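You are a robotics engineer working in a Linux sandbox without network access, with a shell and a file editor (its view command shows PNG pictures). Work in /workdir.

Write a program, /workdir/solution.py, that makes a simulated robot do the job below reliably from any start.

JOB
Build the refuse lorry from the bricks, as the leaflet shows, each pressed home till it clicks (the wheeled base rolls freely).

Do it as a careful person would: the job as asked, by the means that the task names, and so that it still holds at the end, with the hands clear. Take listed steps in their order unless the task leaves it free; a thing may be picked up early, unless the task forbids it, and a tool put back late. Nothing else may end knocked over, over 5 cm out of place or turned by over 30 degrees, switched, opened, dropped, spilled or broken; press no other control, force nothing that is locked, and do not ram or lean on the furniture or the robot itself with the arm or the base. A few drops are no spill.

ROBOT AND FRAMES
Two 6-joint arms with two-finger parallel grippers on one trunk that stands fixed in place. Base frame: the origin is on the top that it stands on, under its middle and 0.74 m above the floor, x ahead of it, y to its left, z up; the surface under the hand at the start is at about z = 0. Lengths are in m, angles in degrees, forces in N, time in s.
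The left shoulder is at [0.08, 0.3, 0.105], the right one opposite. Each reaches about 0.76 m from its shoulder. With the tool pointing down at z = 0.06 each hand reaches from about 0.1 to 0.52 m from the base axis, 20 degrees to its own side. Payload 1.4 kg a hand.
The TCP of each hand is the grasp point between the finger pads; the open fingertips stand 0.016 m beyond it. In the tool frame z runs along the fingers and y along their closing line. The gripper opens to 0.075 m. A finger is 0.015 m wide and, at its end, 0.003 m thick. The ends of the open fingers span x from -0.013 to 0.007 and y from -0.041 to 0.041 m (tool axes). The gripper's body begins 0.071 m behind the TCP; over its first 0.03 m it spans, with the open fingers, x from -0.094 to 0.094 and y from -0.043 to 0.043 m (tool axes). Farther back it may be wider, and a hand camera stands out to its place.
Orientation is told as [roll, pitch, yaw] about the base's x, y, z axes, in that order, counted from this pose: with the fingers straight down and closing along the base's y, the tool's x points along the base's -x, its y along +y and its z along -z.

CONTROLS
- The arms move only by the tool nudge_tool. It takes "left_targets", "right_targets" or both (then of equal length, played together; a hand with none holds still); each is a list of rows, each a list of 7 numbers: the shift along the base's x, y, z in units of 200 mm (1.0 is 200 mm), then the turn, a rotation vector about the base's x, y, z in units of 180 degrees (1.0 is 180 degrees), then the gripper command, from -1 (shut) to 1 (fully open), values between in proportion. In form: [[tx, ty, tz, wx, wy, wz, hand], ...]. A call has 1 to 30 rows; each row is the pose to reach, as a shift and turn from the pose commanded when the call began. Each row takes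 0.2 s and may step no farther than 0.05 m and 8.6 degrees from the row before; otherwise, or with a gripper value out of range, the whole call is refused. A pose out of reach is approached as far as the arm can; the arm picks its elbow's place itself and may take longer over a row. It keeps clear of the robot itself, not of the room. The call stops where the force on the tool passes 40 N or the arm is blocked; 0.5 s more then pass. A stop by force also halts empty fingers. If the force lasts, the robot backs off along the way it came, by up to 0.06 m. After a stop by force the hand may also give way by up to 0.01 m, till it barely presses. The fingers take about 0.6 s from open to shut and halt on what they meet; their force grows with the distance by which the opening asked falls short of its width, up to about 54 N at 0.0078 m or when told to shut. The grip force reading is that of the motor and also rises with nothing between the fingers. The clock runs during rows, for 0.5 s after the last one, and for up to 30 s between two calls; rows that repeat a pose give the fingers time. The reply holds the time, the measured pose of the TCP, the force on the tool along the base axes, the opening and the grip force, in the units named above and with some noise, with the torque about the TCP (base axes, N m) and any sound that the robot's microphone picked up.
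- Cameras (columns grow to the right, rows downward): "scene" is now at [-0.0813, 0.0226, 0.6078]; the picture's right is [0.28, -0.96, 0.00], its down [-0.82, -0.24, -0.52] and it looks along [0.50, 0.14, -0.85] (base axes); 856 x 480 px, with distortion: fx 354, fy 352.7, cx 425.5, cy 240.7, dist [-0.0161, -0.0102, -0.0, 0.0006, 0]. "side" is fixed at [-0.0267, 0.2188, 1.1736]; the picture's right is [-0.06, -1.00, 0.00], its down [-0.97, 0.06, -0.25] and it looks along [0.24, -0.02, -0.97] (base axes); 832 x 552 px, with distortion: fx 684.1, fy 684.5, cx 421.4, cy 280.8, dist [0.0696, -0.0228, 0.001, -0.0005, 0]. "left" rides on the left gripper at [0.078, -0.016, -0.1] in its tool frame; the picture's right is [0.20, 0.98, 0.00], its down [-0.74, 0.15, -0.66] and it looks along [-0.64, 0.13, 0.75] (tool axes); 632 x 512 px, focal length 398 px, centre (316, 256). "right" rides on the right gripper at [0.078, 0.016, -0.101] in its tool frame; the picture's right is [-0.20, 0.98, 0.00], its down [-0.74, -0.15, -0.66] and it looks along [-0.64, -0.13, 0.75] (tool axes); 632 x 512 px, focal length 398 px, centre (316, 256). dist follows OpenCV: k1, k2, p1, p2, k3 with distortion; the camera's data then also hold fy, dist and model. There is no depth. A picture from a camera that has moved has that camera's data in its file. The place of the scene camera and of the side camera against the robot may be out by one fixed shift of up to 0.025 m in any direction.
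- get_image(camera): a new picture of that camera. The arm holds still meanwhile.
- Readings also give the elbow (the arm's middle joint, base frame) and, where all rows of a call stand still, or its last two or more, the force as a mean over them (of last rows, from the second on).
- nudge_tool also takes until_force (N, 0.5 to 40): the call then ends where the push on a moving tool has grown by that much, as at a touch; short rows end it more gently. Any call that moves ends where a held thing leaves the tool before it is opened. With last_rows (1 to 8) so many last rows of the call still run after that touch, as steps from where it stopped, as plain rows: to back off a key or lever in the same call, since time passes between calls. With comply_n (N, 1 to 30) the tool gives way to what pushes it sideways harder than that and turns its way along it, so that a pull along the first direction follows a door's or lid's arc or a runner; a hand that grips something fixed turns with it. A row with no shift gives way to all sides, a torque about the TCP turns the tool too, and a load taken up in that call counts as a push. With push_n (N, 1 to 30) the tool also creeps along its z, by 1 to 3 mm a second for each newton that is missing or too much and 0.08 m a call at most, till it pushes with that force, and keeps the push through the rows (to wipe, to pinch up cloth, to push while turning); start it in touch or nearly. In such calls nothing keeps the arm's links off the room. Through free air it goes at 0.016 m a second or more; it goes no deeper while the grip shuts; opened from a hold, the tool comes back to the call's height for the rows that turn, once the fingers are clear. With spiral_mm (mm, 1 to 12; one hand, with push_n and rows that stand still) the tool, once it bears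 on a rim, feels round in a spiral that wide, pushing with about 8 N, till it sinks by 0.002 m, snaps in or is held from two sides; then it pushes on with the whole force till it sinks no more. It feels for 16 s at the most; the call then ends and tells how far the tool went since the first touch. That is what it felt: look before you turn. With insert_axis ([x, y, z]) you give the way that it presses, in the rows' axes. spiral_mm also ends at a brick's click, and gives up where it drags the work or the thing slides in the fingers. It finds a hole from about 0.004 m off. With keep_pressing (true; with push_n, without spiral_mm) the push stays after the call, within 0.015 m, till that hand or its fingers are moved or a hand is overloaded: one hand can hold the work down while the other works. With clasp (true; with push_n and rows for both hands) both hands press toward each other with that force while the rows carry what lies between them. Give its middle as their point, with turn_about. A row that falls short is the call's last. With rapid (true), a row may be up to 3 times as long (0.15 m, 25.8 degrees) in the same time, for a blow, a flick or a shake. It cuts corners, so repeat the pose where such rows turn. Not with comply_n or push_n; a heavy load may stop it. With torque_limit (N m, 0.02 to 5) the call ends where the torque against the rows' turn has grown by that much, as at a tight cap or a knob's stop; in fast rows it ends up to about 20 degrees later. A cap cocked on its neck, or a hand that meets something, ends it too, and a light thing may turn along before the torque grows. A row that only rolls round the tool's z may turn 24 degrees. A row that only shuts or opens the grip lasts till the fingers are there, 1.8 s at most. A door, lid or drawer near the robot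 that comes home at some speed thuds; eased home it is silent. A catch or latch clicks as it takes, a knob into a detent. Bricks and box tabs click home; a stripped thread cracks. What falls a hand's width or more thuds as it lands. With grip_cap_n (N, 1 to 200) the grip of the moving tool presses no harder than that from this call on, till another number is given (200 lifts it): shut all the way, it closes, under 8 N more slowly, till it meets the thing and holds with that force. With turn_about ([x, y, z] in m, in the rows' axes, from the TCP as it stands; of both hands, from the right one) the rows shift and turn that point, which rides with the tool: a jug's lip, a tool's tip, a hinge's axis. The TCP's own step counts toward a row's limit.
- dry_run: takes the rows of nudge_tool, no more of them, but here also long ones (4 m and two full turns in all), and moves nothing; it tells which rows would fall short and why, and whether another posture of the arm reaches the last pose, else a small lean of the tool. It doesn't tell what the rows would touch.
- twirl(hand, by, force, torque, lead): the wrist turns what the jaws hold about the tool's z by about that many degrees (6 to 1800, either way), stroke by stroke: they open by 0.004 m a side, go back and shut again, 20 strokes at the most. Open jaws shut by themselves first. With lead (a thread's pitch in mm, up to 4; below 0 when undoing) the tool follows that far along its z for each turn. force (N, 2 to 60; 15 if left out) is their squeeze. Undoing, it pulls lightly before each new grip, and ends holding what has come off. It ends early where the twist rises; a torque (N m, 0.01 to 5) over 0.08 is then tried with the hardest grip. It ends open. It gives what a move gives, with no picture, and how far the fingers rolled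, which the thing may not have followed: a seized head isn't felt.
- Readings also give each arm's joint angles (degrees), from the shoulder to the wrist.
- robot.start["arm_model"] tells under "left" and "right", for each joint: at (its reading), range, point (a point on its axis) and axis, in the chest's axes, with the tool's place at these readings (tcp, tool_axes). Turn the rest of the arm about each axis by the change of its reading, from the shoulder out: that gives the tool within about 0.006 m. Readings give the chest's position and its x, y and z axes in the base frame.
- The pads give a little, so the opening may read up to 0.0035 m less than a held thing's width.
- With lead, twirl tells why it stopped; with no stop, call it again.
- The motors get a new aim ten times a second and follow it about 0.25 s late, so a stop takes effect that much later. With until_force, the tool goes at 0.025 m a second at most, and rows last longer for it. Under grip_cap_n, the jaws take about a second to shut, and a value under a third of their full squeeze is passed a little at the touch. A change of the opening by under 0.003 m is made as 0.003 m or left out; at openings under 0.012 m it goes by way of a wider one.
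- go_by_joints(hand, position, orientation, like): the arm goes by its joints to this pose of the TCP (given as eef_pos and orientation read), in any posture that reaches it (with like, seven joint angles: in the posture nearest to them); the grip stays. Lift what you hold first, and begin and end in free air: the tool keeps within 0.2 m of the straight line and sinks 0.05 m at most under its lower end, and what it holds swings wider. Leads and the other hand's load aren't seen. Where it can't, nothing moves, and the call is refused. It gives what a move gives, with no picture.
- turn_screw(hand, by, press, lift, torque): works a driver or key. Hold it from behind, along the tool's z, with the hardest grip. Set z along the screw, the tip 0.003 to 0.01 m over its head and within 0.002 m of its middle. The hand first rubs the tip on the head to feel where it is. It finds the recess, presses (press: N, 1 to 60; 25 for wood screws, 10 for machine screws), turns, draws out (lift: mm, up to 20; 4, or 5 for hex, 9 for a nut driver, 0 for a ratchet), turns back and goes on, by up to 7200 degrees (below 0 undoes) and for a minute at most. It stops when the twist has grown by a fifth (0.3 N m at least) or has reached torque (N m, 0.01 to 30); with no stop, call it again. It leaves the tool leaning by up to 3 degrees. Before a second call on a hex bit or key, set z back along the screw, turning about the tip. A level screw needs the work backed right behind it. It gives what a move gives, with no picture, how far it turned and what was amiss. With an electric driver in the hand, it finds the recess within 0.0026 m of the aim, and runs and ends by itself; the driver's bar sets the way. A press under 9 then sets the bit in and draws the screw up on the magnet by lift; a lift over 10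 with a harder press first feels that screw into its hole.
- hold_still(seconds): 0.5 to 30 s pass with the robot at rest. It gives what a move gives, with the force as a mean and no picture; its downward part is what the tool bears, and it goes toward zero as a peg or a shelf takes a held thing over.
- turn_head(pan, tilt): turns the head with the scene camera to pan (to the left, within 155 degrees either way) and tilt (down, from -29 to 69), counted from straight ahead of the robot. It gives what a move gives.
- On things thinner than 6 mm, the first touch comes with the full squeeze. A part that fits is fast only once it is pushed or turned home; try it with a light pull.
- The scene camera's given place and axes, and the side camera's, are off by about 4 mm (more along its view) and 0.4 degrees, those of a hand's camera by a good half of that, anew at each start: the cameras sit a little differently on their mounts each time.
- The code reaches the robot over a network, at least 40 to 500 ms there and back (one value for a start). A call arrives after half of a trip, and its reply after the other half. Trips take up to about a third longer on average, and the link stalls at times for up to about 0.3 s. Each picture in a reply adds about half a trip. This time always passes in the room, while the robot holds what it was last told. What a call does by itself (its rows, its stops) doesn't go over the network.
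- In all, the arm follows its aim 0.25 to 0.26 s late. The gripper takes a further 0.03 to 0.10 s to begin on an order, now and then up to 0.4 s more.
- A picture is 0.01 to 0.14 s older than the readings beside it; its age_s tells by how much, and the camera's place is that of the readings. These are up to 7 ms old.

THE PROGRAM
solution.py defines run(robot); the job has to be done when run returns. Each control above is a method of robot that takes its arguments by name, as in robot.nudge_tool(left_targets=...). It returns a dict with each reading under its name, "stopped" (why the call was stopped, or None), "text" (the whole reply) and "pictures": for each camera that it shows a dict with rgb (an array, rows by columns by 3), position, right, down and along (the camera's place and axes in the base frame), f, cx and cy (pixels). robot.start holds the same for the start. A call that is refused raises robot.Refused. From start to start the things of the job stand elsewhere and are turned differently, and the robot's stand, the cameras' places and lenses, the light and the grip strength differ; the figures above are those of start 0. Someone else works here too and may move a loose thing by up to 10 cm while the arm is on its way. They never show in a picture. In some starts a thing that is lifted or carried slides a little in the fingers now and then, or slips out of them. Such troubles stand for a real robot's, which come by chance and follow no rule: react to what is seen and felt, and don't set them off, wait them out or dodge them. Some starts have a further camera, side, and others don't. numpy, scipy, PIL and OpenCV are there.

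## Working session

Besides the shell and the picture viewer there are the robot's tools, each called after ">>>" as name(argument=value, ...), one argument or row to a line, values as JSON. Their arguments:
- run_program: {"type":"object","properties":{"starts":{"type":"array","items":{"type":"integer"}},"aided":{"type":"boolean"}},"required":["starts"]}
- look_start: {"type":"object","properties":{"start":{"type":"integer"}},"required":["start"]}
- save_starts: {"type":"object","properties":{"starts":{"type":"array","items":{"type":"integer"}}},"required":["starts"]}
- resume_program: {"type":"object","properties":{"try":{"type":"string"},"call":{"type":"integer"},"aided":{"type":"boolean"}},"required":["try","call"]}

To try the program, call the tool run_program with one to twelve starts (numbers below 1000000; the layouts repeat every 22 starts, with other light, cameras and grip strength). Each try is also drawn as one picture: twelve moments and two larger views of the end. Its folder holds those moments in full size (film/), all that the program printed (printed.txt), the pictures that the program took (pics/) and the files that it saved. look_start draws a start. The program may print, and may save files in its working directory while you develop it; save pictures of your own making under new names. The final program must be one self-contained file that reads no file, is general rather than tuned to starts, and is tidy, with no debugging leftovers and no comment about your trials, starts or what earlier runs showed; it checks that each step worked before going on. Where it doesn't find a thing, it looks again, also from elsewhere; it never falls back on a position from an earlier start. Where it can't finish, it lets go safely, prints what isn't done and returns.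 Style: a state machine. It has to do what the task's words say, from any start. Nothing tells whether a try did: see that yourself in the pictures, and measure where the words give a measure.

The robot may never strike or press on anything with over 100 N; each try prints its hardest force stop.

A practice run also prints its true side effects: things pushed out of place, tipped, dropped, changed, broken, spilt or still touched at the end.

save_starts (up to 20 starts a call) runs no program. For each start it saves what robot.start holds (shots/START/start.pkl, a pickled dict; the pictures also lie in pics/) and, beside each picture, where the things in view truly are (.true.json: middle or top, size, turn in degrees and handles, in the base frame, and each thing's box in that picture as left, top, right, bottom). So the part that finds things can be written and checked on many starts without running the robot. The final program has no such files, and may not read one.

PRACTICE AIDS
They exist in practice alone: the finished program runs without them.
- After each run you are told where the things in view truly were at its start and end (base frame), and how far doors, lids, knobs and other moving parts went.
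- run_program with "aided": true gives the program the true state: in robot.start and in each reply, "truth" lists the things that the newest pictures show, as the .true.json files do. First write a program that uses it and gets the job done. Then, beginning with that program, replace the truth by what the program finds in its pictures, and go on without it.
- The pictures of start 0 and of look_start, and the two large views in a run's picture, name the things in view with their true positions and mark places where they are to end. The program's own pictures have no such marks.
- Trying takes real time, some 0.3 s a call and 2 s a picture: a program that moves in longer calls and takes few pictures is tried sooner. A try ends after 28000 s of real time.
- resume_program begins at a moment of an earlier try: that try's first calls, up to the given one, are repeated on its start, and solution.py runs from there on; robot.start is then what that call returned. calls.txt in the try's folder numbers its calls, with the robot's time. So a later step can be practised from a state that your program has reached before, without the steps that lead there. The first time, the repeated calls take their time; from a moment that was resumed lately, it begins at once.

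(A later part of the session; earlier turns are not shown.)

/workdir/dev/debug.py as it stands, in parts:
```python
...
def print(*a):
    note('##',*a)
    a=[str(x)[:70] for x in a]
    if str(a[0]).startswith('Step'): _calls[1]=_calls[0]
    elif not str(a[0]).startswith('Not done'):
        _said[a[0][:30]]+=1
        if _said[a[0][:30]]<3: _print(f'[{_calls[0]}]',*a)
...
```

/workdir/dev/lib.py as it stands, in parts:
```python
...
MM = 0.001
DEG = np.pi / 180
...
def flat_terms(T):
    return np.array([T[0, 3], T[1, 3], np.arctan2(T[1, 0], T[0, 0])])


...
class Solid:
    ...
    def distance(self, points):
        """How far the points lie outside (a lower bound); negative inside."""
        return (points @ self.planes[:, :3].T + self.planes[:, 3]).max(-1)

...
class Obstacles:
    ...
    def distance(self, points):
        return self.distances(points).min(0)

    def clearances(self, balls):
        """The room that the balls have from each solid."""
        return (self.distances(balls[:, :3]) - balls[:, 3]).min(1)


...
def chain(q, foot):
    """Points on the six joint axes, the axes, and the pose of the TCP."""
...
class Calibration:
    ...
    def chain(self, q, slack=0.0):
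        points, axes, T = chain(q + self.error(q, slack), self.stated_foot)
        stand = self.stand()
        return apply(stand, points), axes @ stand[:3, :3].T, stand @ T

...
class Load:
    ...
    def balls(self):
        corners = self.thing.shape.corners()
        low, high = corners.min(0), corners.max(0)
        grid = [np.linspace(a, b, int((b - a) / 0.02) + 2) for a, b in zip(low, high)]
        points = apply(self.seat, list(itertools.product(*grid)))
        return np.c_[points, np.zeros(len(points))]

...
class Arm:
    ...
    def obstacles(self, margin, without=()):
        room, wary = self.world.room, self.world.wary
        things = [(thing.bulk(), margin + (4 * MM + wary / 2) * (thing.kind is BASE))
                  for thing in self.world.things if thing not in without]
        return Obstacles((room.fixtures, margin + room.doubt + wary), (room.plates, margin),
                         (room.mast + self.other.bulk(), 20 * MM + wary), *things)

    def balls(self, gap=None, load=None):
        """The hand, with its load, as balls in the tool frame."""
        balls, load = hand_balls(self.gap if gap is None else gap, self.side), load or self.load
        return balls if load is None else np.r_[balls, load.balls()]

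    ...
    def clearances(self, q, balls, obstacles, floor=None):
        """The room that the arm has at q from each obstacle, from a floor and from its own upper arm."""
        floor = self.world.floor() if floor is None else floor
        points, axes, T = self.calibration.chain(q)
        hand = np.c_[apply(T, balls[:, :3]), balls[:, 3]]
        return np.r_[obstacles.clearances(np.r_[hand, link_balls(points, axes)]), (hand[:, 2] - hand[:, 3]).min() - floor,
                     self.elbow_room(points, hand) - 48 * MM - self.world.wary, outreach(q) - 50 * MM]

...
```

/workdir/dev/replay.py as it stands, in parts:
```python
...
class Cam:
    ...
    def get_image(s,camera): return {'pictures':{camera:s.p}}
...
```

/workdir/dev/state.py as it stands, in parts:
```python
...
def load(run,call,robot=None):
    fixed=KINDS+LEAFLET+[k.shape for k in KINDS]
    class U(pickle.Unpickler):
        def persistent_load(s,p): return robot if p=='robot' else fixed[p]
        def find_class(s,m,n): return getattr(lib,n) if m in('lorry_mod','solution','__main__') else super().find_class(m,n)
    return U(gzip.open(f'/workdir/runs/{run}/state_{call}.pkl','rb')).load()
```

```bash
cd /workdir; cat dev/src/46_world.py dev/src/70_plans.py
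```

```text
# ---------------------------------------------------------------- the things on the table

class Thing:
    """A part, or the lorry, that rests on the table; rest is its pose over its spot there."""

    LOOSE = np.array([30 * MM, 30 * MM, 20 * DEG])

    def __init__(self, estimate, kind, place, rest=np.eye(4)):
        self.estimate, self.kind, self.shape, self.rest = estimate, kind, kind.shape, rest
        self.last_seen, self.taken_from = 0, []
        self.put(place, self.LOOSE)

    def spot(self):
        return flat(*self.estimate.mean[self.index])

    def place(self):
        return self.spot() @ self.rest

    def middle(self):
        return self.spot()[:3, 3]

    def lean(self):
        return np.arccos(np.clip(self.rest[2, 2], -1, 1))

    def upright(self):
        return self.lean() < 5 * DEG

    def top(self):
        return apply(self.rest, self.shape.corners())[:, 2].max()

    def put(self, place, spread):
        """Notes that the thing now lies about at this place."""
        self.anchor = flat_terms(place @ inv(self.rest))
        self.index = self.estimate.add(self.anchor, np.diag(np.square(spread)))

    def slopes(self):
        """How its three numbers move it in its own frame."""
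        S = np.zeros((6, 3))
        S[:2, :2], S[5, 2] = rz(-self.estimate.mean[self.index[2]])[:2, :2], 1
        return adjoint(inv(self.rest)) @ S

    def bulk(self, spot=None):
        groups = [self.shape.corners()]
        if self.kind is BASE:
            groups = [BASE.shape.corners(), groups[0][np.abs(groups[0][:, 1]) < BASE.width / 2]]
        return [box_round(corners).moved(self.place() if spot is None else spot @ self.rest) for corners in groups]


def freedom(rest, roam):
    """The covariance, in its own frame, of a thing that may have slid by about roam and turned to match."""
    A = adjoint(inv(rest))
    return A @ np.diag(np.square([roam, roam, 0, 0, 0, roam / 0.06])) @ A.T


class World:
    """What is known of the table: where the things are, and which spots still need a look."""

    RANGE, WARY = 0.37, 12 * MM

    def __init__(self):
        self.estimate, self.things, self.room, self.looks = Filter(), [], None, 0
        self.stock = Counter([BASE] + [slot.kind for slot in LEAFLET])
        self.base_found, self.lost_lorry, self.fallen = False, None, Counter()
        self.wary = self.WARY
        self.clicks, self.bumps, self.glimpses = 0, 0, []
        xs, ys = np.arange(-0.2, 0.85, 0.015), np.arange(-1.05, 1.05, 0.015)
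        self.cells = np.array([(x, y, 0.0) for x in xs for y in ys])
        self.unseen = np.zeros(len(self.cells))

    def listen(self, reply):
        """Counts the parts that are home: each clicks as it gets there, and pops if it comes up again."""
        heard = " ".join(line for line in reply.get("text", "").splitlines() if line.startswith("heard"))
        self.clicks += heard.count("click") - heard.count("pop")

    def foretell(self, view, thing):
        """A thing's pose in the camera's frame, the unknowns that it hangs on, their slopes, and its noise."""
        view.camera = view.calibration.tool(view.q, view.slack) @ view.calibration.mount()
        seen = inv(view.camera) @ thing.place()
        slopes, noise = view.calibration.effects(view.q, view.slack, seen)
        # The swing's slope is taken at a fixed point, or the filter would think it can tell the swing's offset.
        lever = thing.anchor - view.calibration.stated_foot
        slopes[:, 0] = thing.slopes() @ [lever[1], -lever[0], -1]
        return seen, np.r_[view.calibration.index, thing.index], np.c_[slopes, thing.slopes()], noise

    def screens(self, view, thing):
        return [solid.moved(inv(view.camera)) for other in self.things
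                if other is not thing and np.linalg.norm(other.middle() - thing.middle()) < 0.15
                for solid in other.bulk()]

    def find(self, view, thing, roam=5 * MM, strain=0.0, sway=0.0):
        """Fits a known thing near where it is thought to be.

        Strain allows for an arm that bends under load, and sway for a turn about the thing's length.
        """
        seen, index, slopes, noise = self.foretell(view, thing)
        spread = self.estimate.spread(index, slopes) + noise + freedom(thing.rest, roam)
        spread += np.diag(np.square([strain] * 3 + [strain / 0.12] * 3))
        spread[3, 3] += sway ** 2
        screens = self.screens(view, thing)
        reach = 2 * np.sqrt(np.trace(spread[:3, :3])) * view.focal / seen[2, 3]
        count = int(np.sqrt(np.trace(spread[3:, 3:])) / (3 * DEG))
        turns = [inv(thing.rest) @ flat(0, 0, i * 5 * DEG) @ thing.rest for i in range(-count, count + 1)]
        _, start = max((view.slide(thing.shape, seen @ turn, reach, screens) for turn in turns), key=lambda s: s[0])
        return view.fit(thing.shape, start, seen, spread, screens)

    def off_by_a_stud(self, view, shape, fit, screens=()):
        """Rows of studs look alike: tries the fits one stud away, and goes on while one is better."""
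        loose = np.diag(np.square([3 * MM] * 3 + [1 * DEG] * 3))
        for _ in range(3):
            starts = [fit.seen @ shift(x * PITCH, y * PITCH) for x, y in ((1, 0), (-1, 0), (0, 1), (0, -1))]
            rival = max((view.fit(shape, start, start, loose, screens, (3, 2)) for start in starts), key=lambda f: f.score)
            if rival.score <= fit.score:
                break
            fit = rival
        return fit

    def absorb(self, view, thing, fit):
        """Learns from a sight. One that is out of line is put down to the thing having moved, then to the arm."""
        for attempt in range(5):
            seen, index, slopes, noise = self.foretell(view, thing)
            spread = self.estimate.spread(index, slopes) + noise * 4 ** max(attempt - 1, 0)
            deviation = np.linalg.solve(fit.information + np.linalg.inv(spread), fit.pull(seen))
            if deviation @ np.linalg.solve(spread, deviation) < 30:
                break
            if attempt == 0:
                thing.put(view.camera @ fit.seen, Thing.LOOSE)
            elif fit.score > 0.75 and fit.count > 150:
                self.estimate.loosen(view.calibration.index, Calibration.DRIFT * 15)
        self.estimate.update(index, slopes, spread, fit.information, fit.pull(seen))
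        self.foretell(view, thing)
        thing.last_seen = self.looks

    def survey(self, view):
        """Brings the map up to date with a picture from a hand's camera."""
        self.looks += 1
        self.estimate.loosen(view.calibration.index, Calibration.DRIFT)
        explained = np.zeros((view.height, view.width), bool)
        for thing in sorted(self.things, key=lambda thing: np.linalg.norm(thing.middle() - view.camera[:3, 3])):
            explained |= self.revisit(view, thing)
        pixels = np.dstack(np.meshgrid(np.arange(2, view.width, 4), np.arange(2, view.height, 4)))
        ground = view.on_level(pixels)
        near = np.linalg.norm(ground - view.camera[:3, 3], axis=2) < self.RANGE + 0.1
        usable = (near & self.room.is_open(ground, 2 * MM)).repeat(4, 0).repeat(4, 1)[:view.height, :view.width]
        usable &= view.unscreened
        colours = ("green", "orange", "blue", "yellow", "plain")
        for blob in self.blobs(view, np.any([view.colours[colour] for colour in colours], axis=0) & usable & ~explained):
            explained |= self.recapture(view, blob, usable & ~explained)
        for colour in colours:
            for blob in self.blobs(view, view.colours[colour] & usable & ~explained):
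                explained |= self.recognise(view, blob, colour, usable & ~explained)
        self.drop_surplus()
        looked = view.sample(view.unscreened, self.cells) & (
            np.linalg.norm(self.cells - view.camera[:3, 3], axis=1) < self.RANGE)
        settled = view.sample(explained | ~grown(~view.colours["table"] & ~explained, 2), self.cells)
        self.unseen[looked] *= np.where(settled[looked], 0.0, 0.5)
        for kind, point, look in self.glimpses:
            if look == self.looks and kind in self.missing():
                self.unseen[np.linalg.norm(self.cells - point, axis=1) < 25 * MM] = 3.0

    def revisit(self, view, thing):
        """Confirms a known thing, or forgets it if its place is bare. Returns the pixels that it explains."""
        seen = self.foretell(view, thing)[0]
        if seen[2, 3] < 0.05:
            return False
        mask = view.silhouette(apply(seen, thing.shape.corners()))
        shown = mask & view.unscreened
        if shown.sum() < 100 or np.linalg.norm(seen[:3, 3]) > self.RANGE:
            return grown(mask, 8)
        fit = self.find(view, thing)
        if thing.kind is BASE and fit.share > 0.6:
            fit = self.off_by_a_stud(view, thing.shape, fit, self.screens(view, thing))
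        if fit.score > thing.kind.good_score and fit.share > 0.45:
            self.absorb(view, thing, fit)
            return grown(view.silhouette(apply(fit.seen, thing.shape.corners())), 4)
        whole = shown.sum() > 0.6 * cv2.contourArea(view.outline(apply(seen, thing.shape.corners())))
        if not whole or thing.kind is BASE and fit.score > 0.42:
            return grown(mask, 4)
        thing.last_seen = -1
        if thing.kind is BASE or view.colours["table"][shown].mean() > 0.7:
            self.forget(thing)
        return False

    def recapture(self, view, blob, usable):
        """Takes the lost lorry back into the map if a blob of all colours shows it. Returns its pixels."""
        lorry = self.lost_lorry
        if lorry is None or blob.sum() < 4000:
            return False
        fit = self.guess(view, blob, usable, lorry.shape, np.eye(4), lorry.anchor[2] + np.arange(-88, 89, 4) * DEG, 2)
        fit = self.off_by_a_stud(view, lorry.shape, fit)
        if fit.score < BASE.good_score or fit.share < 0.35:
            return False
        lorry.put(view.camera @ fit.seen, Thing.LOOSE)
        self.absorb(view, lorry, fit)
        self.things = [thing for thing in self.things if lorry.bulk()[0].distance(thing.middle() + 3 * MM * UP) > 0]
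        self.things.append(lorry)
        self.lost_lorry = None
        return grown(view.silhouette(apply(fit.seen, lorry.shape.corners())), 4)

    def forget(self, thing):
        if thing in self.things:
            self.things.remove(thing)
        if thing.kind is BASE and self.base_found:
            self.lost_lorry = thing
        self.doubt(thing.middle(), 0.14)

    def lose(self, thing):
        """Forgets a thing that may have tumbled."""
        self.forget(thing)
        self.fallen[thing.kind] += thing.kind is not BASE

    def floor(self):
        """The height above which a hand is clear of whatever is not in the map."""
        return 50 * MM if self.lost_lorry is None else self.lost_lorry.top() + 14 * MM

    def doubt(self, point, radius):
        near = np.linalg.norm((self.cells - point)[:, :2], axis=1) < radius
        self.unseen[near & self.room.is_open(self.cells, 8 * MM)] = 1.0

    @staticmethod
    def blobs(view, mask):
        mask = cv2.morphologyEx(mask.astype(np.uint8), cv2.MORPH_CLOSE, np.ones((5, 5)))
        count, labels, stats, middles = cv2.connectedComponentsWithStats(
            cv2.morphologyEx(mask, cv2.MORPH_OPEN, np.ones((5, 5))))
        for label in range(1, count):
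            distance = np.linalg.norm(view.on_level(middles[label]) - view.camera[:3, 3])
            if distance < World.RANGE and stats[label, cv2.CC_STAT_AREA] * (distance / view.focal) ** 2 > 3e-4:
                yield labels == label

    def recognise(self, view, blob, colour, usable):
        """Tries each kind of that colour on a blob and takes the best into the map. Returns its pixels."""
        colour = view.shade(blob) if colour == "plain" else colour
        kinds = [kind for kind in KINDS if kind.colour == colour and self.stock[kind] and not (kind is BASE and self.base_found)]
        guesses = [(self.guess(view, blob, usable, kind.shape, rest, kind.turns(rest)), kind, rest)
                   for kind in kinds for rest in [np.eye(4)] + (kind.tumbles() if self.fallen[kind] else [])]
        if not guesses:
            return False
        fit, kind, rest = max(guesses, key=lambda guess: guess[0].evidence())
        if kind is BASE:
            fit = self.off_by_a_stud(view, kind.shape, fit)
        sure = fit.score > (0.65 if fit.share > 0.75 else 0.8) and fit.share > (0.75 if kind is BASE else 0.55)
        if not (sure or self.often_glimpsed(kind, view, fit)):
            return False
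        thing = Thing(self.estimate, kind, view.camera @ fit.seen, rest)
        self.absorb(view, thing, fit)
        self.things = [other for other in self.things
                       if other.kind is BASE or np.linalg.norm(other.middle() - thing.middle()) > 0.025]
        self.things.append(thing)
        return grown(view.silhouette(apply(fit.seen, kind.shape.corners())), 4)

    def often_glimpsed(self, kind, view, fit):
        """A doubtful sight of a missing thing calls for a closer look; the third that agrees is believed."""
        if fit.score < 0.53 or fit.share < (0.75 if kind is BASE else 0.5) or kind not in self.missing():
            return False
        point = (view.camera @ fit.seen)[:3, 3]
        self.glimpses.append((kind, point, self.looks))
        agreeing = [other is kind and np.linalg.norm(known - point) < 15 * MM for other, known, _ in self.glimpses]
        return sum(agreeing) % 3 == 0

    def guess(self, view, blob, usable, shape, rest, turns, effort=1):
        """The best fit of a shape to a blob, starting from the turns and places at which their outlines agree."""
        corners = shape.corners()
        corners = corners[ConvexHull(corners).vertices]
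        level = apply(rest, corners)[:, 2].max() / 2
        blob, usable = (mask[::4, ::4].astype(np.uint8) for mask in (blob, usable))

        def drawn(seen):
            return cv2.fillConvexPoly(np.zeros_like(blob), view.outline(apply(seen, corners)), 1, shift=2) & usable

        def middle(mask):
            moments = cv2.moments(mask)
            return view.on_level(4 * np.array([moments["m10"], moments["m01"]]) / moments["m00"], level)

        def overlap(seen):
            mask = drawn(seen)
            return np.count_nonzero(mask & blob) / np.count_nonzero(mask | blob)

        poses, target = [], middle(blob)
        for turn in turns:
            seen = inv(view.camera) @ flat(*target[:2], turn) @ rest
            for _ in range(3 * effort):
                mask = drawn(seen)
                if mask.any():
                    seen = inv(view.camera) @ shift(*target - middle(mask)) @ view.camera @ seen
            poses.append(seen)
        overlaps = np.array([overlap(seen) for seen in poses])
        chosen = [poses[i] for i in np.argsort(-overlaps)[:12 * effort] if overlaps[i] > max(0.45, overlaps.max() - 0.12)]
        starts = sorted(((*view.slide(shape, seen, 12 * effort ** 2), seen) for seen in chosen), key=lambda s: -s[0])
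< truncated lines 290-356 >
...ard upright."""
    if thing.upright():
        return [grasp for grasp in grasps(thing) if grasp.true]
    found, lean = [], thing.lean()
    target = 90 * DEG if lean > 100 * DEG else 0.0
    for short, grasp, way in itertools.product((0, 10 * DEG), grasps(thing), (-1, 1)):
        turn = exp6(np.r_[0, 0, 0, grasp.tool[:3, 1] * way * (lean - target - short)])
        rest = thing.kind.resting((turn @ thing.rest)[:3, :3])
        balls = hand_balls(grasp.opening, "left")
        heights = apply(rest @ inv(thing.rest) @ grasp.tool, balls[:, :3])[:, 2] - balls[:, 3]
        if abs(rest[2, 2] - np.cos(target + short)) < 0.01 and abs(rest[2, 0]) < 0.8 and heights.min() > 0:
            found.append(Grasp(grasp.tool, grasp.width, grasp.tips, rest))
    return found


def touches(thing, arm):
    """The ways to press the shut fingers on a thing's top, the plainest first."""
    found, spot = [], thing.spot()
    corners = np.array([(x, y, 16) for x in (-7, 7) for y in (-3, 3)]) * MM
    for pitch, roll, twist in itertools.product((30, 15, 0, -15, -30, -44, -57), range(-40, 41, 20), range(-110, 111, 55)):
        R = rz(bearing(spot[:3, 3] - arm.foot)) @ ry(pitch * DEG) @ rx(roll * DEG) @ rz(twist * DEG) @ DOWN
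        tips = corners @ R.T
        lowest = np.average(tips, axis=0, weights=np.exp(-tips[:, 2] / (2 * MM)))
        tool = inv(spot) @ pose(R, spot[:3, 3] + thing.top() * UP - [*lowest[:2], tips[:, 2].min()])
        found.append((abs(pitch) + abs(roll) + abs(twist) / 10, Grasp(tool, 0.0, thing.top(), thing.rest)))
    return [grasp for _, grasp in sorted(found, key=lambda pair: pair[0])]


def rise_over(thing, grasp):
    return max(60 * MM, thing.top() + 20 * MM - grasp.tips)


class Errand:
    """An arm is to take a thing by a grasp and bring it to a spot on the table or, with none, into the lorry."""

    def __init__(self, arm, thing, grasp, spot=None):
        self.arm, self.thing, self.grasp, self.spot = arm, thing, grasp, spot
        self.aim, self.may_be_fast, self.to_tip = None, False, False


class Planner:
    """Works out errands from the map."""

    ELBOW_ROOM = 35 * MM

    def __init__(self, world, builder):
        self.world, self.builder = world, builder
        self.site = None
        self.failures = []

    def failed_before(self, arm, T):
        return any(side == arm.side and np.abs(T - known)[:3, :3].max() < 0.1
                   and np.abs(T - known)[:3, 3].max() < 12 * MM for side, known in self.failures)

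    def usable(self, arm, thing, candidates, spot=None, margin=3 * MM):
        """Those of the candidate grasps that an arm can come down to, with the thing at its own spot or another."""
        spot = thing.spot() if spot is None else spot
        if np.linalg.norm(spot[:3, 3] - arm.foot) > 0.8:
            return
        obstacles = arm.obstacles(margin, [thing])
        for grasp in candidates:
            T = spot @ grasp.tool
            if not self.failed_before(arm, T) and arm.hover_for(
                    T, rise_over(thing, grasp), arm.balls(grasp.opening), obstacles) is not None:
                yield grasp

    @staticmethod
    def put_pose(arm, load, grasp, spot):
        """The tool's pose that rests a load at a spot or, where the fingertips stick out below it, just over it."""
        T = spot @ grasp.rest @ inv(load.seat)
        return shift(z=max(-arm.lowest(T, hand_balls(grasp.opening, arm.side)), 0)) @ T

    def can_put(self, arm, load, grasp, spot, obstacles):
        T = self.put_pose(arm, load, grasp, spot)
        return not self.failed_before(arm, T) and arm.hover_for(
            T, rise_over(load.thing, grasp), arm.balls(grasp.opening, load), obstacles) is not None

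    def free_spots(self, arm, thing, for_builder):
        """Spots on the table with room round them, those that suit the arms best first."""
        cells = self.world.cells[self.world.room.is_open(self.world.cells, 50 * MM)]
        others = [solid for other in self.world.things if other is not thing for solid in other.bulk()]
        lorry = box((-0.064, -0.047, 0), (0.064, 0.047, 0.1)).moved(self.site)
        room = Obstacles((others, 0), ([lorry], self.ELBOW_ROOM)).distance(cells + 3 * MM * UP)
        room -= np.hypot(thing.kind.length, thing.kind.width) / 2
        reaches = [np.linalg.norm((cells - user.foot)[:, :2], axis=1) for user in (arm, self.builder)]
        cost = np.abs(reaches[0] - 0.32) + np.abs(reaches[1] - 0.32) * (2 if for_builder else 0.3)
        cost += 3 * np.maximum(0.03 - room, 0) + 0.2 * np.linalg.norm(cells - thing.middle(), axis=1)
        cost += np.maximum(0.18 - np.linalg.norm(cells - self.site[:3, 3], axis=1), 0)
        allowed = (room > 4 * MM) & (reaches[0] > 0.2) & (reaches[0] < 0.6)
        if for_builder:
            allowed &= (reaches[1] > 0.2) & (reaches[1] < 0.44)
        for point in thing.taken_from[-3:] + [thing.middle()] if for_builder else []:
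            allowed &= np.linalg.norm(cells - point, axis=1) > 25 * MM
        chosen = []
        for cell in cells[allowed][np.argsort(cost[allowed])]:
            if len(chosen) < 25 and all(np.linalg.norm(cell - other) > 25 * MM for other in chosen):
                chosen.append(cell)
        return chosen

    def spot_for(self, arm, load, grasp, for_builder):
        """Where an arm can put a load down; if it is for the builder, so that he can take it on from near there."""
        obstacles, wanted = arm.obstacles(8 * MM, [load.thing]), next_grasps(load.thing)[:12] if for_builder else []
        heading = bearing((grasp.rest @ inv(load.seat))[:3, 1])
        for cell in self.free_spots(arm, load.thing, for_builder):
            for twist in (0, -30, 30, -60, 60, -90, 90):
                spot = flat(*cell[:2], bearing(cell - arm.foot) + (90 + twist) * DEG - heading)
                near = [shift(x * MM, y * MM) @ spot for x, y in ((-6, 0), (6, 0), (0, -6), (0, 6)) if for_builder]
                if self.can_put(arm, load, grasp, spot, obstacles) and all(
                        any(self.usable(self.builder, load.thing, wanted, other)) for other in near):
                    return spot
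        return None

    def arms_for(self, thing):
        return sorted((self.builder, self.builder.other), key=lambda arm: np.linalg.norm(thing.middle() - arm.foot))

    def carry(self, thing, arms, candidates, for_builder):
        """An errand that brings a thing to a free spot."""
        for arm in arms:
            for grasp in itertools.islice(self.usable(arm, thing, candidates), 4):
                spot = self.spot_for(arm, Load(thing, inv(grasp.tool) @ thing.rest), grasp, for_builder)
                if spot is not None:
                    return Errand(arm, thing, grasp, spot)
        return None

    def first_errand(self, things, *choices):
        """The first errand that one of these ways finds for one of these things: at ease, or else in cramped room."""
        for ways in choices:
            for wary, way, thing in itertools.product((World.WARY, 0.0), ways, things):
                self.world.wary = wary
                errand = way(thing)
                if errand is not None:
                    return errand
        return None

    def fetch(self, kind):
        """The next errand on the way to having a part of this kind in the builder's hand."""
        things = sorted((thing for thing in self.world.things if thing.kind is kind),
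                        key=lambda thing: np.linalg.norm(thing.middle() - self.site[:3, 3]))
        errand = self.first_errand(things, (self.pick, self.ferry), (self.put_aside,), (self.drag,), (self.make_room,))
        if errand is None:
            self.failures.clear()
            raise Trouble(f"no hand can get at the {kind.name}")
        return errand

    def pick(self, thing):
        if not thing.upright():
            return self.carry(thing, [self.builder], next_grasps(thing), False)
        return next((Errand(self.builder, thing, grasp) for grasp in self.usable(self.builder, thing, next_grasps(thing))), None)

    def ferry(self, thing):
        return self.carry(thing, self.arms_for(thing), grasps(thing), True)

    def put_aside(self, thing):
        return self.carry(thing, self.arms_for(thing), grasps(thing), False)

    def drag(self, thing):
        """An errand that draws a thing, which is too far or too hemmed in to be gripped, toward the open table."""
        room, here = self.world.room, thing.spot()
        fixed = Obstacles((room.fixtures + room.plates + room.mast, 0))
        loose = Obstacles(([solid for other in self.world.things if other is not thing for solid in other.bulk()], 0))

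        def ease(point):
            reach = min(np.linalg.norm((point - foot)[:2]) for foot in room.feet)
            return min(fixed.distance(point[None] + 5 * MM * UP)[0], 0.15) - 2 * max(reach - 0.5, 0)

        def is_free(way):
            body = apply(thing.place(), thing.shape.points[::8]) * [1, 1, 0] + 3 * MM * UP
            rooms = [np.minimum(fixed.distance(body + way * share), loose.distance(body + way * share)).min()
                     for share in np.linspace(0, 1, 6)]
            return min(rooms[1:]) > min(rooms[0] - 1 * MM, 8 * MM) and room.on_table(body + way).all()

        # A tall, slim part would topple if it were drawn broadside.
        slim = thing.upright() and thing.kind.width < thing.kind.height
        turns = (-12, 0, 12, 168, 180, 192) if slim else range(0, 360, 20)
        ways = [here[:3, :3] @ rz(turn * DEG) @ [length, 0, 0] for turn in turns for length in (0.04, 0.08)]
        ways = [way for way in sorted(ways, key=lambda way: -ease(here[:3, 3] + way))
                if ease(here[:3, 3] + way) > ease(here[:3, 3]) + 8 * MM and is_free(way)]
        for arm in self.arms_for(thing):
            candidates = list(itertools.islice(self.usable(arm, thing, touches(thing, arm)), 20))
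            for way in ways:
                halfway = self.usable(arm, thing, candidates, shift(*way / 2) @ here)
                for grasp in self.usable(arm, thing, halfway, shift(*way) @ here):
                    return Errand(arm, thing, grasp, shift(*way) @ here)
        return None

    def make_room(self, thing):
        """An errand that takes away one of a thing's neighbours."""
        others = [(np.linalg.norm(other.middle() - thing.middle()), other) for other in self.world.things
                  if other is not thing and other.kind is not BASE]
        errands = (self.put_aside(other) for distance, other in sorted(others, key=lambda pair: pair[0]) if distance < 0.12)
        return next((errand for errand in errands if errand is not None), None)

    # The building site.

    def facing(self, spot):
        """How far a lorry at this spot is from standing broadside to the builder."""
        return wrap(flat_terms(spot)[2] - bearing(spot[:3, 3] - self.builder.foot) + np.pi / 2)

    def serves(self, spot, slots, margin):
        """Whether the builder can bring the parts to these slots of a lorry at this spot."""
        arm, room = self.builder, self.world.room
        obstacles = Obstacles((room.fixtures, room.doubt + margin), (room.mast, 20 * MM + margin))
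        balls = arm.balls(OPENING)
        for slot in slots:
            seat = inv(pose(rz(np.pi / 2) @ DOWN, (0, 0, 8 * MM + TIP)))
            for turn in (0, np.pi) if slot.kind is SLOPE else (0,):
                T = spot @ slot.pose_for(seat) @ flat(0, 0, turn) @ inv(seat)
                high = arm.eased(shift(z=max(15 * MM, (0.145 if slot.step > 7 else 0.1) - T[2, 3])) @ T)
                for q in (arm.solve(T), arm.solve(shift(z=10 * MM) @ T, 1.5 * DEG + margin * 4), arm.solve(high)):
                    if q is None or arm.clearance(q, balls, obstacles, 0) < 15 * MM + margin:
                        return False
        return True

    def in_the_way(self, spot):
        ground = box((-0.064, -0.047, -1), (0.064, 0.047, 1)).moved(spot)
        return [thing for thing in self.world.things if thing.kind is not BASE
                and ground.distance(thing.bulk()[0].corners).min() < self.ELBOW_ROOM]

    def choose_site(self, lorry, slots):
        """The spot where the lorry is best built: broadside to the builder, with few things to clear away."""
        foot, here = self.builder.foot, lorry.spot()
        spots = [flat(*(foot + rz(swing * DEG) @ [reach, 0, 0])[:2], (swing - 90 + askew) * DEG)
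                 for swing in range(-90, 91, 6) for reach in (0.28, 0.3, 0.32, 0.34) for askew in (0, -12, 12)]
        corners = BASE.shape.corners()
        spots = [spot for spot in spots if self.world.room.is_open(apply(spot, corners), 30 * MM).all()]

        def cost(spot):
            return (len(self.in_the_way(spot)) + abs(self.facing(spot)) + 10 * abs(np.linalg.norm((spot[:3, 3] - foot)[:2]) - 0.31)
                    + 2 * np.linalg.norm(spot[:3, 3] - here[:3, 3]) + 8 * max(0.2 - abs(spot[1, 3]), 0))

        ranked = sorted([(cost(spot) + 1, spot) for spot in spots]
                        + [(cost(here), here)] * bool(abs(self.facing(here)) < 20 * DEG), key=lambda pair: pair[0])
        for margin, (_, spot) in itertools.product((10 * MM, 3 * MM, -3 * MM), ranked):
            if self.serves(spot, slots, margin) and (spot is here or self.shift_lorry(lorry, spot) is not None):
                return spot
        raise Trouble("there is no place to build the lorry")

    def shift_lorry(self, lorry, spot):
        obstacles = self.builder.obstacles(5 * MM, [lorry] + self.in_the_way(spot))
        turns = (0, np.pi) if lorry.shape is BASE.shape else (0,)
        for grasp, turn in itertools.product(itertools.islice(self.usable(self.builder, lorry, grasps(lorry)), 6), turns):
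            if self.can_put(self.builder, Load(lorry, inv(grasp.tool)), grasp, spot @ flat(0, 0, turn), obstacles):
                return Errand(self.builder, lorry, grasp, spot @ flat(0, 0, turn))
        return None

    def tilting_path(self, way):
        """Readings that tilt the lorry in the builder's hand toward one end, low over a free spot."""
        arm = self.builder
        balls, obstacles = arm.balls(), arm.obstacles(10 * MM)
        cells = self.free_spots(arm, arm.load.thing, False) + [self.site[:3, 3]]
        for cell, height, lean in itertools.product(cells, (0.06, 0.08, 0.1), (15, 30)):
            level = arm.eased(flat(*cell[:2], bearing(cell - arm.foot) - np.pi / 2) @ shift(z=height) @ inv(arm.load.seat))
            start = arm.solve(level)
            if start is not None:
                tilted = arm.calibration.tool(start + np.array([-27 * way, 0, 0, -lean, 68 * way, 0]) * DEG)
                end = arm.solve(pose(tilted[:3, :3], level[:3, 3]))
                path = [] if end is None else [start] + joint_path([start, end])
                if path and all(arm.clearance(q, balls, obstacles, 12 * MM) > 0 for q in path):
                    return path
        raise Trouble("there is no room to tilt the lorry")
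```

```bash
cd /workdir; cat dev/story.sh; cat dev/state.py; cat dev/drop.py; cat dev/debug.py; ls runs | tail -12; grep -n "fell short" runs/050_start210/notes.txt | head
```

```text
#!/bin/bash
# story.sh RUN first last : condensed notes
awk -F'[][]' -v a=$2 -v b=$3 '$2>=a && $2<=b' runs/$1/notes.txt | grep "##\|> reach\|> search\|> plan_t\|> tip_\|held\| put \|heard\|down \|dragged\|reaches" | sed -E 's/ the commanded pose.*//; s/\(the readings are.*//; s/> (reach|search|plan_tipping|tip_out) [0-9]+/> \1/; s/  +/ /g' | cut -c1-${4:-135} | uniq -f1
"""load a saved Job state offline: from state import *; name,j=load('039_start35',637)"""
import sys,os,pickle,gzip;sys.path.insert(0,os.path.dirname(__file__))
import lib;from lib import *
np.set_printoptions(precision=2,suppress=True,linewidth=200)
lib.note=print
def show(T): return np.r_[T[:3,3]/MM,rotvec(T[:3,:3])/DEG].round(1)
lib.show=show
def load(run,call,robot=None):
    fixed=KINDS+LEAFLET+[k.shape for k in KINDS]
    class U(pickle.Unpickler):
        def persistent_load(s,p): return robot if p=='robot' else fixed[p]
        def find_class(s,m,n): return getattr(lib,n) if m in('lorry_mod','solution','__main__') else super().find_class(m,n)
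    return U(gzip.open(f'/workdir/runs/{run}/state_{call}.pkl','rb')).load()

_bring=Job.bring;_todo={};_rng=[None]
def bring(self):
    arm=self.errand.arm;n=len(self.built())
    if _rng[0] is None:
        _rng[0]=np.random.default_rng(int(abs(self.lorry.middle()[0])*1e6))
        for a,b in DROPS: _todo[int(_rng[0].integers(a,b))]=1
    if _todo.pop(n,None):
        r=_rng[0];T=self.tool_at(self.clear_height()+r.uniform(0,0.015));L=self.lorry.place()
        p=apply(L,np.array([r.uniform(-0.06,0.06),r.uniform(-0.03,0.03),0]))
        T=arm.eased(pose(rz(r.uniform(-20,20)*DEG)@T[:3,:3],[p[0],p[1],T[2,3]]))
        arm.travel(arm.readings(T));note('## DROP',n,(apply(inv(L),p)/MM).round());_calls[1]=_calls[0]+100
        arm.set_gap(arm.gap+0.02)
        raise Trouble('test drop')
    if n>=STOP and not _todo: raise _Cap
    return _bring(self)
Job.bring=bring
DROPS=((0,5),(5,11),(11,20));STOP=99
import pickle,time
np.set_printoptions(precision=2,suppress=True,linewidth=200,legacy='1.25')
def show(T): return np.r_[T[:3,3]/MM,rotvec(T[:3,:3])/DEG].round(1)
_log=open('notes.txt','w');_calls=[0,60]
_print=print;_said=Counter()
def note(*a): a and _print(f"[{_calls[0]}]",*[tuple(map(float,x)) if isinstance(x,(tuple,list)) and x and isinstance(x[0],float) else x for x in a],file=_log,flush=True)
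def print(*a):
    note('##',*a)
    a=[str(x)[:70] for x in a]
    if str(a[0]).startswith('Step'): _calls[1]=_calls[0]
    elif not str(a[0]).startswith('Not done'):
        _said[a[0][:30]]+=1
        if _said[a[0][:30]]<3: _print(f'[{_calls[0]}]',*a)
SAVE=('bring','inspect','recover')
RESUME=None
_fixed={id(x):i for i,x in enumerate(KINDS+LEAFLET+[k.shape for k in KINDS])}
class _P(pickle.Pickler):
    def persistent_id(s,o): return 'robot' if isinstance(o,_Counted) else _fixed.get(id(o))
def _save(j,name):
    views=j.world.room.views if j.world.room else None
    try:
        if views:
            import copy,gzip
            j.world.room.views=[copy.copy(v) for v in views]
            for v in j.world.room.views: v.rgb=v.smooth=None
        import gzip
        with gzip.open(f'state_{_calls[0]}.pkl','wb',1) as f: _P(f).dump((name,j))
    except Exception as e: note('save failed',repr(e))
    finally:
        if views: j.world.room.views=views
def _load(path,robot):
    fixed=KINDS+LEAFLET+[k.shape for k in KINDS]
    class U(pickle.Unpickler):
        def persistent_load(s,p): return robot if p=='robot' else fixed[p]
        def find_class(s,m,n): return globals()[n] if isinstance(globals().get(n),type) and globals()[n].__module__==Job.__module__ else super().find_class(m,n)
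    return U(__import__('gzip').open(path,'rb')).load()
def _wrap(name):
    f=getattr(Job,name)
    def g(self):
        e=self.errand
        note('>',name,round(time.process_time()),*((e.arm.side,e.thing.kind.name,flat_terms(e.thing.spot())*[1,1,1/DEG],'tilt',round(np.arccos(-e.grasp.tool[2,2])/DEG),'w',e.grasp.width,'to',None if e.spot is None else flat_terms(e.spot)*[1,1,1/DEG]) if name=='reach' else ()))
        if name in SAVE: _save(self,name)
        r=f(self)
        if name=='study_base': pickle.dump(dict(heads=[(v.rgb,v.camera,v.focal,v.centre) for v in self.world.room.views],things=[(t.kind.name,t.place()) for t in self.world.things]),open('map.pkl','wb'))
        return r
    g.__name__=name;setattr(Job,name,g)
for _n in 'view_room search study_base decide prepare_site reach drag descend grip put_down bring lower align press start_over try_lifting tamp release inspect recover plan_tipping tip_out finish'.split():
    if hasattr(Job,_n): _wrap(_n)
class _Cap(BaseException): pass
class _Counted:
    def __init__(s,r): s._r=r
    def __getattr__(s,n):
        f=getattr(s._r,n)
        if n in('start','Refused'): return f
        def g(**k):
            _calls[0]+=1
            if _calls[0]-_calls[1]>300: raise _Cap
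            r=f(**k)
            if 'heard' in r.get('text',''): note('  ',n,[l for l in r['text'].split('\n') if 'heard' in l])
            if n=='dry_run' and 'every row is in reach' not in r['text']: note('  dry',len(list(k.values())[0]),[l[:200] for l in r['text'].split('\n') if 'row' in l][:1])
            if r.get('stopped') or (n!='dry_run' and 'out of reach' in r['text']): note('!!',n,[l for l in r['text'].split('\n') if not l.startswith(('left_','right_','chest','head','truth'))])
            return r
        return g
def run(robot):
    import sys,types
    if Job.__module__ not in sys.modules or getattr(sys.modules[Job.__module__],'Job',None) is not Job:
        m=types.ModuleType('lorry_mod');m.__dict__.update(globals());sys.modules['lorry_mod']=m
        for c in [c for c in globals().values() if isinstance(c,type) and c.__module__==Job.__module__]: c.__module__='lorry_mod'
    if RESUME:
        name,j=_load('/workdir/runs/%s/state_%d.pkl'%RESUME,_Counted(robot));_calls[:]=RESUME[1],RESUME[1]
        return _go(j,name)
    pickle.dump({k:(v if k!='pictures' else {c:{a:b for a,b in p.items() if a!='rgb'} for c,p in v.items()}) for k,v in robot.start.items()},open('start.pkl','wb'))
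    _go(Job(_Counted(robot)),'view_room')
def _go(j,name):
    try: j.run(getattr(j,name))
    except _Cap: _print('CAP')
    _print('placed',20-len(j.to_do),'clicks',j.world.clicks,'calls',_calls[0],'cpu',round(time.process_time()))
049_start137
049_start141
049_start142
049_start144
050_start200
050_start201
050_start202
050_start203
050_start204
050_start205
050_start206
050_start210
210:[294] ## search: the left arm fell short: stopped in row 5 (left hand): the arm was blocked (forearm on something outside); the commanded pose is now the measured one
214:[299] ## search: the left arm fell short: stopped in row 22 (left hand): the arm was blocked (upper arm on something outside); the commanded pose is now the measured one
218:[309] reaches: the left arm fell short: out of reach
222:[345] reaches: the left arm fell short: out of reach
239:[466] reaches: the right arm fell short: out of reach
```

```bash
cd /workdir; sed -n 200,222p runs/050_start210/notes.txt | cut -c1-260; ls runs/050_start210 | head -40; ls runs/050_start210/film; sed -n 285,302p runs/050_start210/calls.txt | cut -c1-200
```

```text
[258] down [ 1.4  1.7 -0.1 -0.5  0.2 -0. ] [-0.2  0.1  0.8]
[258] > grip 24
[261] held 0.0625 0.75 [ 0.3 -0.7 -0.7  0.2  0.5 -0.2]
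[262] ## DROP 4 [-36. -25.   0.]
[263] ## bring: test drop
[263] > recover 24
[264] ## The orange 2x4 brick has fallen.
[266] > decide 25
[266] > search 25
[292] !! nudge_tool ['t: 463.1', "left joints allow a turn about the tool's z of: [20.0, 0.0]", 'the left upper arm leant on something, up to 67 N', 'hardest press of base, trunk or arm so far: 66 N', 'stops so far: 1', 'stopped in row 5 (left hand): the arm w
[294] ## search: the left arm fell short: stopped in row 5 (left hand): the arm was blocked (forearm on something outside); the commanded pose is now the measured one
[294] > recover 29
[294] > search 29
[297] !! nudge_tool ['t: 482.8', "left joints allow a turn about the tool's z of: [20.0, -20.0]", 'the left upper arm leant on something, up to 60 N', 'hardest press of base, trunk or arm so far: 66 N', 'stops so far: 2', 'stopped in row 22 (left hand): the ar
[299] ## search: the left arm fell short: stopped in row 22 (left hand): the arm was blocked (upper arm on something outside); the commanded pose is now the measured one
[299] > recover 29
[299] > search 29
[309] !! nudge_tool ['t: 519.2', 'left hand out of reach, approached as far as the arm can: row 10 (row 10: joint 4 at its end (1 is at the shoulder); short by 0.003 m and 4.0 degrees)', "left joints allow a turn about the tool's z of: [0.0, -140.0]", 'hardest
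[309] reaches: the left arm fell short: out of reach
[335]   dry 27 ["left hand would fall short: row 4, 5 (row 4: the arm would meet the robot's body; short by 0.017 m and 8.0 degrees; another posture of the arm reaches the last pose)"]
[336]   dry 30 ["left hand would fall short: row 4, 5, 6, 7, 8, 9 (row 4: the arm would meet the robot's body; short by 0.017 m and 8.0 degrees; another posture of the arm reaches the last pose)"]
[345] !! nudge_tool ['t: 610.6', "left hand out of reach, approached as far as the arm can: row 24 (row 24: the arm would meet the robot's body; short by 0.003 m and 1.0 degrees)", "left joints allow a turn about the tool's z of: [30.0, 0.0]", 'hardest press o
[345] reaches: the left arm fell short: out of reach
calls.txt
film
film.png
map.pkl
notes.txt
pics
printed.txt
solution.py
start.pkl
state_111.pkl
state_128.pkl
state_140.pkl
state_178.pkl
state_205.pkl
state_232.pkl
state_263.pkl
state_294.pkl
state_299.pkl
state_530.pkl
state_74.pkl
state_99.pkl
00_0s.png
01_30s.png
02_82s.png
03_126s.png
04_213s.png
05_299s.png
06_461s.png
07_648s.png
08_806s.png
09_949s.png
10_1178s.png
11_1325s.png
285 447.2 s get_image
286 452.0 s nudge_tool
287 452.1 s get_image
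288 454.4 s nudge_tool
289 454.4 s get_image
290 454.9 s dry_run
291 461.5 s nudge_tool
292 463.1 s nudge_tool
293 469.7 s nudge_tool
294 470.7 s nudge_tool
295 471.1 s dry_run
296 477.7 s nudge_tool
297 482.8 s nudge_tool
298 489.4 s nudge_tool
299 494.5 s nudge_tool
300 496.7 s nudge_tool
301 496.8 s get_image
302 500.2 s nudge_tool
```

```bash
cd /workdir; dev/story.sh 050_start206 1000 1171 170 | tail -60; grep -c . runs/050_start206/notes.txt
```

```text
[1094] !! nudge_tool ['t: 2012.6', "left joints allow a turn about the tool's z of: [50.0, -190.0]", 'heard: pop', 'stops so far: 3, the hardest at 41 N', 'stopped in row
[1094] ## put_down: the left arm fell short: stopped in row 11 (left hand): the force on the tool passed its limit at 41 N 
[1096] > put_down 67
[1099] nudge_tool ['heard: click']
[1099] !! nudge_tool ['t: 2023.1', "left joints allow a turn about the tool's z of: [180.0, -60.0]", 'heard: click', 'stops so far: 4, the hardest at 41 N', 'stopped in r
[1099] ## put_down: the left arm fell short: stopped in row 13 (left hand): the force on the tool passed its limit at 41 N 
[1101] > put_down 67
[1104] nudge_tool ['heard: pop, pop']
[1104] !! nudge_tool ['t: 2033.9', "left joints allow a turn about the tool's z of: [20.0, -220.0]", 'heard: pop, pop', 'stops so far: 5, the hardest at 42 N', 'stopped i
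[1104] ## put_down: the left arm fell short: stopped in row 12 (left hand): the force on the tool passed its limit at 42 N 
[1106] > put_down 68
[1110] nudge_tool ['heard: click, pop']
[1110] !! nudge_tool ['t: 2046.8', "left joints allow a turn about the tool's z of: [210.0, -30.0]", 'heard: click, pop', 'stops so far: 6, the hardest at 42 N', 'stopped
[1110] ## put_down: the left arm fell short: stopped in row 13 (left hand): the force on the tool passed its limit at 41 N 
[1112] > put_down 68
[1115] nudge_tool ['heard: click']
[1115] put [-74.7 0.6 -49.7 0. -19.1 -0.4] [-5.3 2.1 28.6]
[1115] ## put_down: something lies under the wheeled base
[1117] > put_down 68
[1120] nudge_tool ['heard: pop']
[1120] put [-75.3 3.9 -49.3 0.5 -20.1 -0.7] [-0.4 -0.6 28.2]
[1120] ## put_down: something lies under the wheeled base
[1122] > put_down 68
[1123] nudge_tool ['heard: pop']
[1125] nudge_tool ['heard: click']
[1125] put [-77.4 -4.5 -47.9 1.6 -19.9 -1.3] [-5. 4.5 26.9]
[1125] ## put_down: something lies under the wheeled base
[1127] > put_down 69
[1130] nudge_tool ['heard: pop, pop']
[1130] !! nudge_tool ['t: 2083.6', "left joints allow a turn about the tool's z of: [50.0, -190.0]", 'heard: pop, pop', 'stops so far: 7, the hardest at 42 N', 'stopped i
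[1130] ## put_down: the left arm fell short: stopped in row 10 (left hand): the force on the tool passed its limit at 42 N 
[1132] > put_down 69
[1135] nudge_tool ['heard: click']
[1135] !! nudge_tool ['t: 2093.8', "left joints allow a turn about the tool's z of: [180.0, -60.0]", 'heard: click', 'stops so far: 8, the hardest at 42 N', 'stopped in r
[1135] ## put_down: the left arm fell short: stopped in row 12 (left hand): the force on the tool passed its limit at 42 N 
[1137] > put_down 69
[1140] nudge_tool ['heard: pop']
[1140] !! nudge_tool ['t: 2104.3', "left joints allow a turn about the tool's z of: [20.0, -220.0]", 'heard: pop', 'stops so far: 9, the hardest at 42 N', 'stopped in row
[1140] ## put_down: the left arm fell short: stopped in row 10 (left hand): the force on the tool passed its limit at 42 N 
[1142] > put_down 69
[1143] nudge_tool ['heard: click']
[1146] ## put_down: the left arm fell short: stopped in row 11 (left hand): the force on the tool passed its limit at 42 N 
[1148] > put_down 70
[1151] put [-21.3 9.6 -58.7 2.3 -4.2 -0.5] [-8. 3.4 38.2]
[1151] ## put_down: something lies under the wheeled base
[1153] > put_down 70
[1156] ## put_down: the left arm fell short: stopped in row 12 (left hand): the force on the tool passed its limit at 41 N 
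[1158] > put_down 70
[1161] ## put_down: the left arm fell short: stopped in row 11 (left hand): the force on the tool passed its limit at 42 N 
[1163] > put_down 71
[1167] ## put_down: the left arm fell short: stopped in row 13 (left hand): the force on the tool passed its limit at 42 N 
[1169] nudge_tool ['heard: pop']
[1169] !! nudge_tool ['t: 2162.9', "left joints allow a turn about the tool's z of: [210.0, -30.0]", 'heard: pop', 'stops so far: 14, the hardest at 42 N', 'stopped in ro
[1169] ## give_up: the left arm fell short: stopped in row 12 (left hand): the force on the tool passed its limit at 42 N 
[1171] ## Not done: step 8, grey tile.
[1171] ## Not done: step 8, orange plate.
[1171] ## Not done: step 9, blue 2x2 brick.
[1171] ## Not done: step 10, yellow tile.
[1171] ## Not done: step 10, yellow round brick.
[1171] ## Not sure: 5 of the parts built in gave no click.
937
```

```bash
cd /workdir; awk -F'[][]' '$2>=1020 && $2<=1095' runs/050_start206/notes.txt | cut -c1-150 | head -60
```

```text
[1021] trimmed [-0.6  0.1  1.5 -0.4  0.  -0.3]
[1022] down [ 0.9  2.8  3.  -0.5  0.1 -0.3] [-1.3  1.   4.4]
[1022] > grip 61
[1025] held 0.0626 0.81 [-0.3  0.9  2.3  0.9 -0.  -0.4]
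[1027] ## DROP 14 [-49.   3.   0.]
[1028] ## bring: test drop
[1028] > recover 61
[1029] ## The grey tile has fallen.
[1031] > decide 61
[1031] > search 61
[1039] > plan_tipping 63
[1039] > reach 63 left wheeled base [   0.33    0.18 -114.1 ] tilt 0 w 0.064 to [   0.33    0.18 -114.1 ]
[1041] > descend 64
[1043] poised [-1.2  0.2  1.4 -0.2 -0.2  0.2]
[1043] trimmed [-1.2  0.2  1.4 -0.2 -0.2  0.2]
[1044] down [-2.9 -1.3  1.1  0.4 -0.1  0.4] [0.5 0.1 1. ]
[1044] > grip 64
[1046]    nudge_tool ['heard: pop, pop']
[1047] held 0.0594 0.24 [-4.7  3.7  8.3  0.6 10.7 -0.3]
[1047] ## grip: the wheeled base does not show in the hand
[1047] > recover 64
[1049] > put_down 64
[1053]    nudge_tool ['heard: pop']
[1053] put [-86.6   6.8 -47.3  -0.4 -21.6  -0.7] [-1.1  1.2 22.4]
[1053] ## put_down: something lies under the wheeled base
[1053] > recover 64
[1055] > put_down 64
[1056]    nudge_tool ['heard: click']
[1058] put [-86.2  -2.6 -47.6   0.6 -21.6  -0.5] [ 2.1 -0.5 23. ]
[1058] ## put_down: something lies under the wheeled base
[1058] > recover 65
[1060] > put_down 65
[1063] !! nudge_tool ['t: 1951.6', "left joints allow a turn about the tool's z of: [80.0, -160.0]", 'stops so far: 1, the hardest at 40 N', 'stopped 
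[1063] ## put_down: the left arm fell short: stopped in row 5 (left hand): the force on the tool passed its limit at 40 N (the readings are from after
[1063] > recover 65
[1065] > put_down 65
[1068]    nudge_tool ['heard: pop, click']
[1068] put [-76.7   5.1 -49.5   0.6 -18.9  -1.2] [-7.6 -0.6 27.2]
[1068] ## put_down: something lies under the wheeled base
[1068] > recover 65
[1070] > put_down 65
[1071]    nudge_tool ['heard: click']
[1073]    nudge_tool ['heard: pop, pop']
[1073] !! nudge_tool ['t: 1971.9', "left joints allow a turn about the tool's z of: [50.0, -190.0]", 'heard: pop, pop', 'stops so far: 2, the hardest 
[1073] ## put_down: the left arm fell short: stopped in row 11 (left hand): the force on the tool passed its limit at 41 N (the readings are from afte
[1073] > recover 65
[1075] > put_down 66
[1078]    nudge_tool ['heard: pop, click']
[1078] put [-74.2  -1.9 -48.9   1.  -18.7  -0.2] [-2.2 -1.5 26. ]
[1078] ## put_down: something lies under the wheeled base
[1078] > recover 66
[1081] > put_down 66
[1084] put [-68.3   3.7 -50.6  -0.2 -18.5  -0.6] [-1.1 -1.9 28.7]
[1084] ## put_down: something lies under the wheeled base
[1084] > recover 66
[1086] > put_down 66
[1089]    nudge_tool ['heard: pop, click, click, click']
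[1089] put [-72.9   1.1 -49.1   0.6 -18.7  -0.9] [-5.1  5.1 28.7]
[1089] ## put_down: something lies under the wheeled base
[1089] > recover 66
```

View /workdir/runs/050_start210/film/06_461s.png

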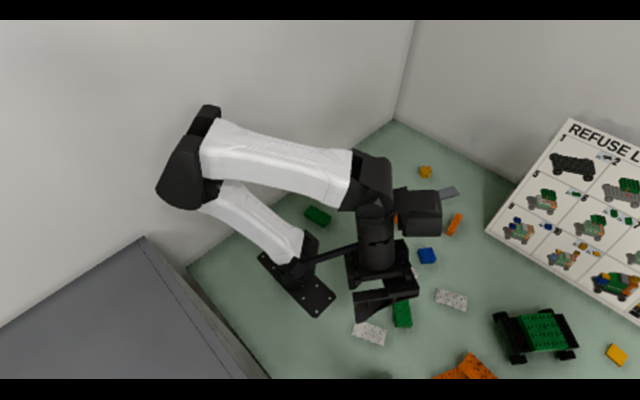

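```bash
cd /workdir; grep -n "^\[29[27]\] !!" runs/050_start210/notes.txt | cut -c1-900; cat > /tmp/e.py <<'E'
import sys;sys.path.insert(0,'/workdir/dev')
from state import *
import re
name,j=load('050_start210',294)
arm=j.arms[0];room=j.world.room
print(room.low,room.high,flat_terms(room.frame),room.doubt,j.world.wary)
for qd in ([-62,-37,50,-11,-42,11],[-40,-24,40,-6,-48,1]):
    q=np.array(qd)*DEG
    p,a,T=arm.calibration.chain(q)
    print(p[2],[round(float(f.distance(p[2][None])[0]),3) for f in room.fixtures], arm.clearances(q,arm.balls(),arm.obstacles(15*MM))[:3])
E
python3 /tmp/e.py; grep -n "t: 463.1" -A25 runs/050_start210/*.txt | head -5 | cut -c1-300; ls runs/050_start210/pics | sed -n 1,5p
```

```text
209:[292] !! nudge_tool ['t: 463.1', "left joints allow a turn about the tool's z of: [20.0, 0.0]", 'the left upper arm leant on something, up to 67 N', 'hardest press of base, trunk or arm so far: 66 N', 'stops so far: 1', 'stopped in row 5 (left hand): the arm was blocked (forearm on something outside); the commanded pose is now the measured one']
213:[297] !! nudge_tool ['t: 482.8', "left joints allow a turn about the tool's z of: [20.0, -20.0]", 'the left upper arm leant on something, up to 60 N', 'hardest press of base, trunk or arm so far: 66 N', 'stops so far: 2', 'stopped in row 22 (left hand): the arm was blocked (upper arm on something outside); the commanded pose is now the measured one']
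[-0.11 -0.7   0.  ] [0.71 0.5  0.  ] [0. 0. 0.] 0.008 0.012
[-0.03  0.42  0.32] [0.1, 0.743, 1.121, 0.087, 0.59] [0.01 0.51 0.76]
[-0.03  0.35  0.35] [0.129, 0.743, 1.054, 0.154, 0.606] [0.01 0.43 0.75]
runs/050_start210/notes.txt:209:[292] !! nudge_tool ['t: 463.1', "left joints allow a turn about the tool's z of: [20.0, 0.0]", 'the left upper arm leant on something, up to 67 N', 'hardest press of base, trunk or arm so far: 66 N', 'stops so far: 1', 'stopped in row 5 (left hand): the arm was block
runs/050_start210/notes.txt-210-[294] ## search: the left arm fell short: stopped in row 5 (left hand): the arm was blocked (forearm on something outside); the commanded pose is now the measured one
runs/050_start210/notes.txt-211-[294] > recover 29
runs/050_start210/notes.txt-212-[294] > search 29
runs/050_start210/notes.txt-213-[297] !! nudge_tool ['t: 482.8', "left joints allow a turn about the tool's z of: [20.0, -20.0]", 'the left upper arm leant on something, up to 60 N', 'hardest press of base, trunk or arm so far: 66 N', 'stops so far: 2', 'stopped in row 22 (left hand): the arm was bl
000_left.json
000_left.png
000_right.json
000_right.png
000_scene.json
```

```bash
cd /workdir; cp solution.py /tmp/final_a.py; cat > solution.py <<'E'
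def run(robot):
    print(robot.start["text"][:1500])
    robot.turn_head(pan=85, tilt=35)
    robot.get_image(camera="scene")
    robot.turn_head(pan=110, tilt=45)
    robot.get_image(camera="scene")
E
```

```text
(no output)
```

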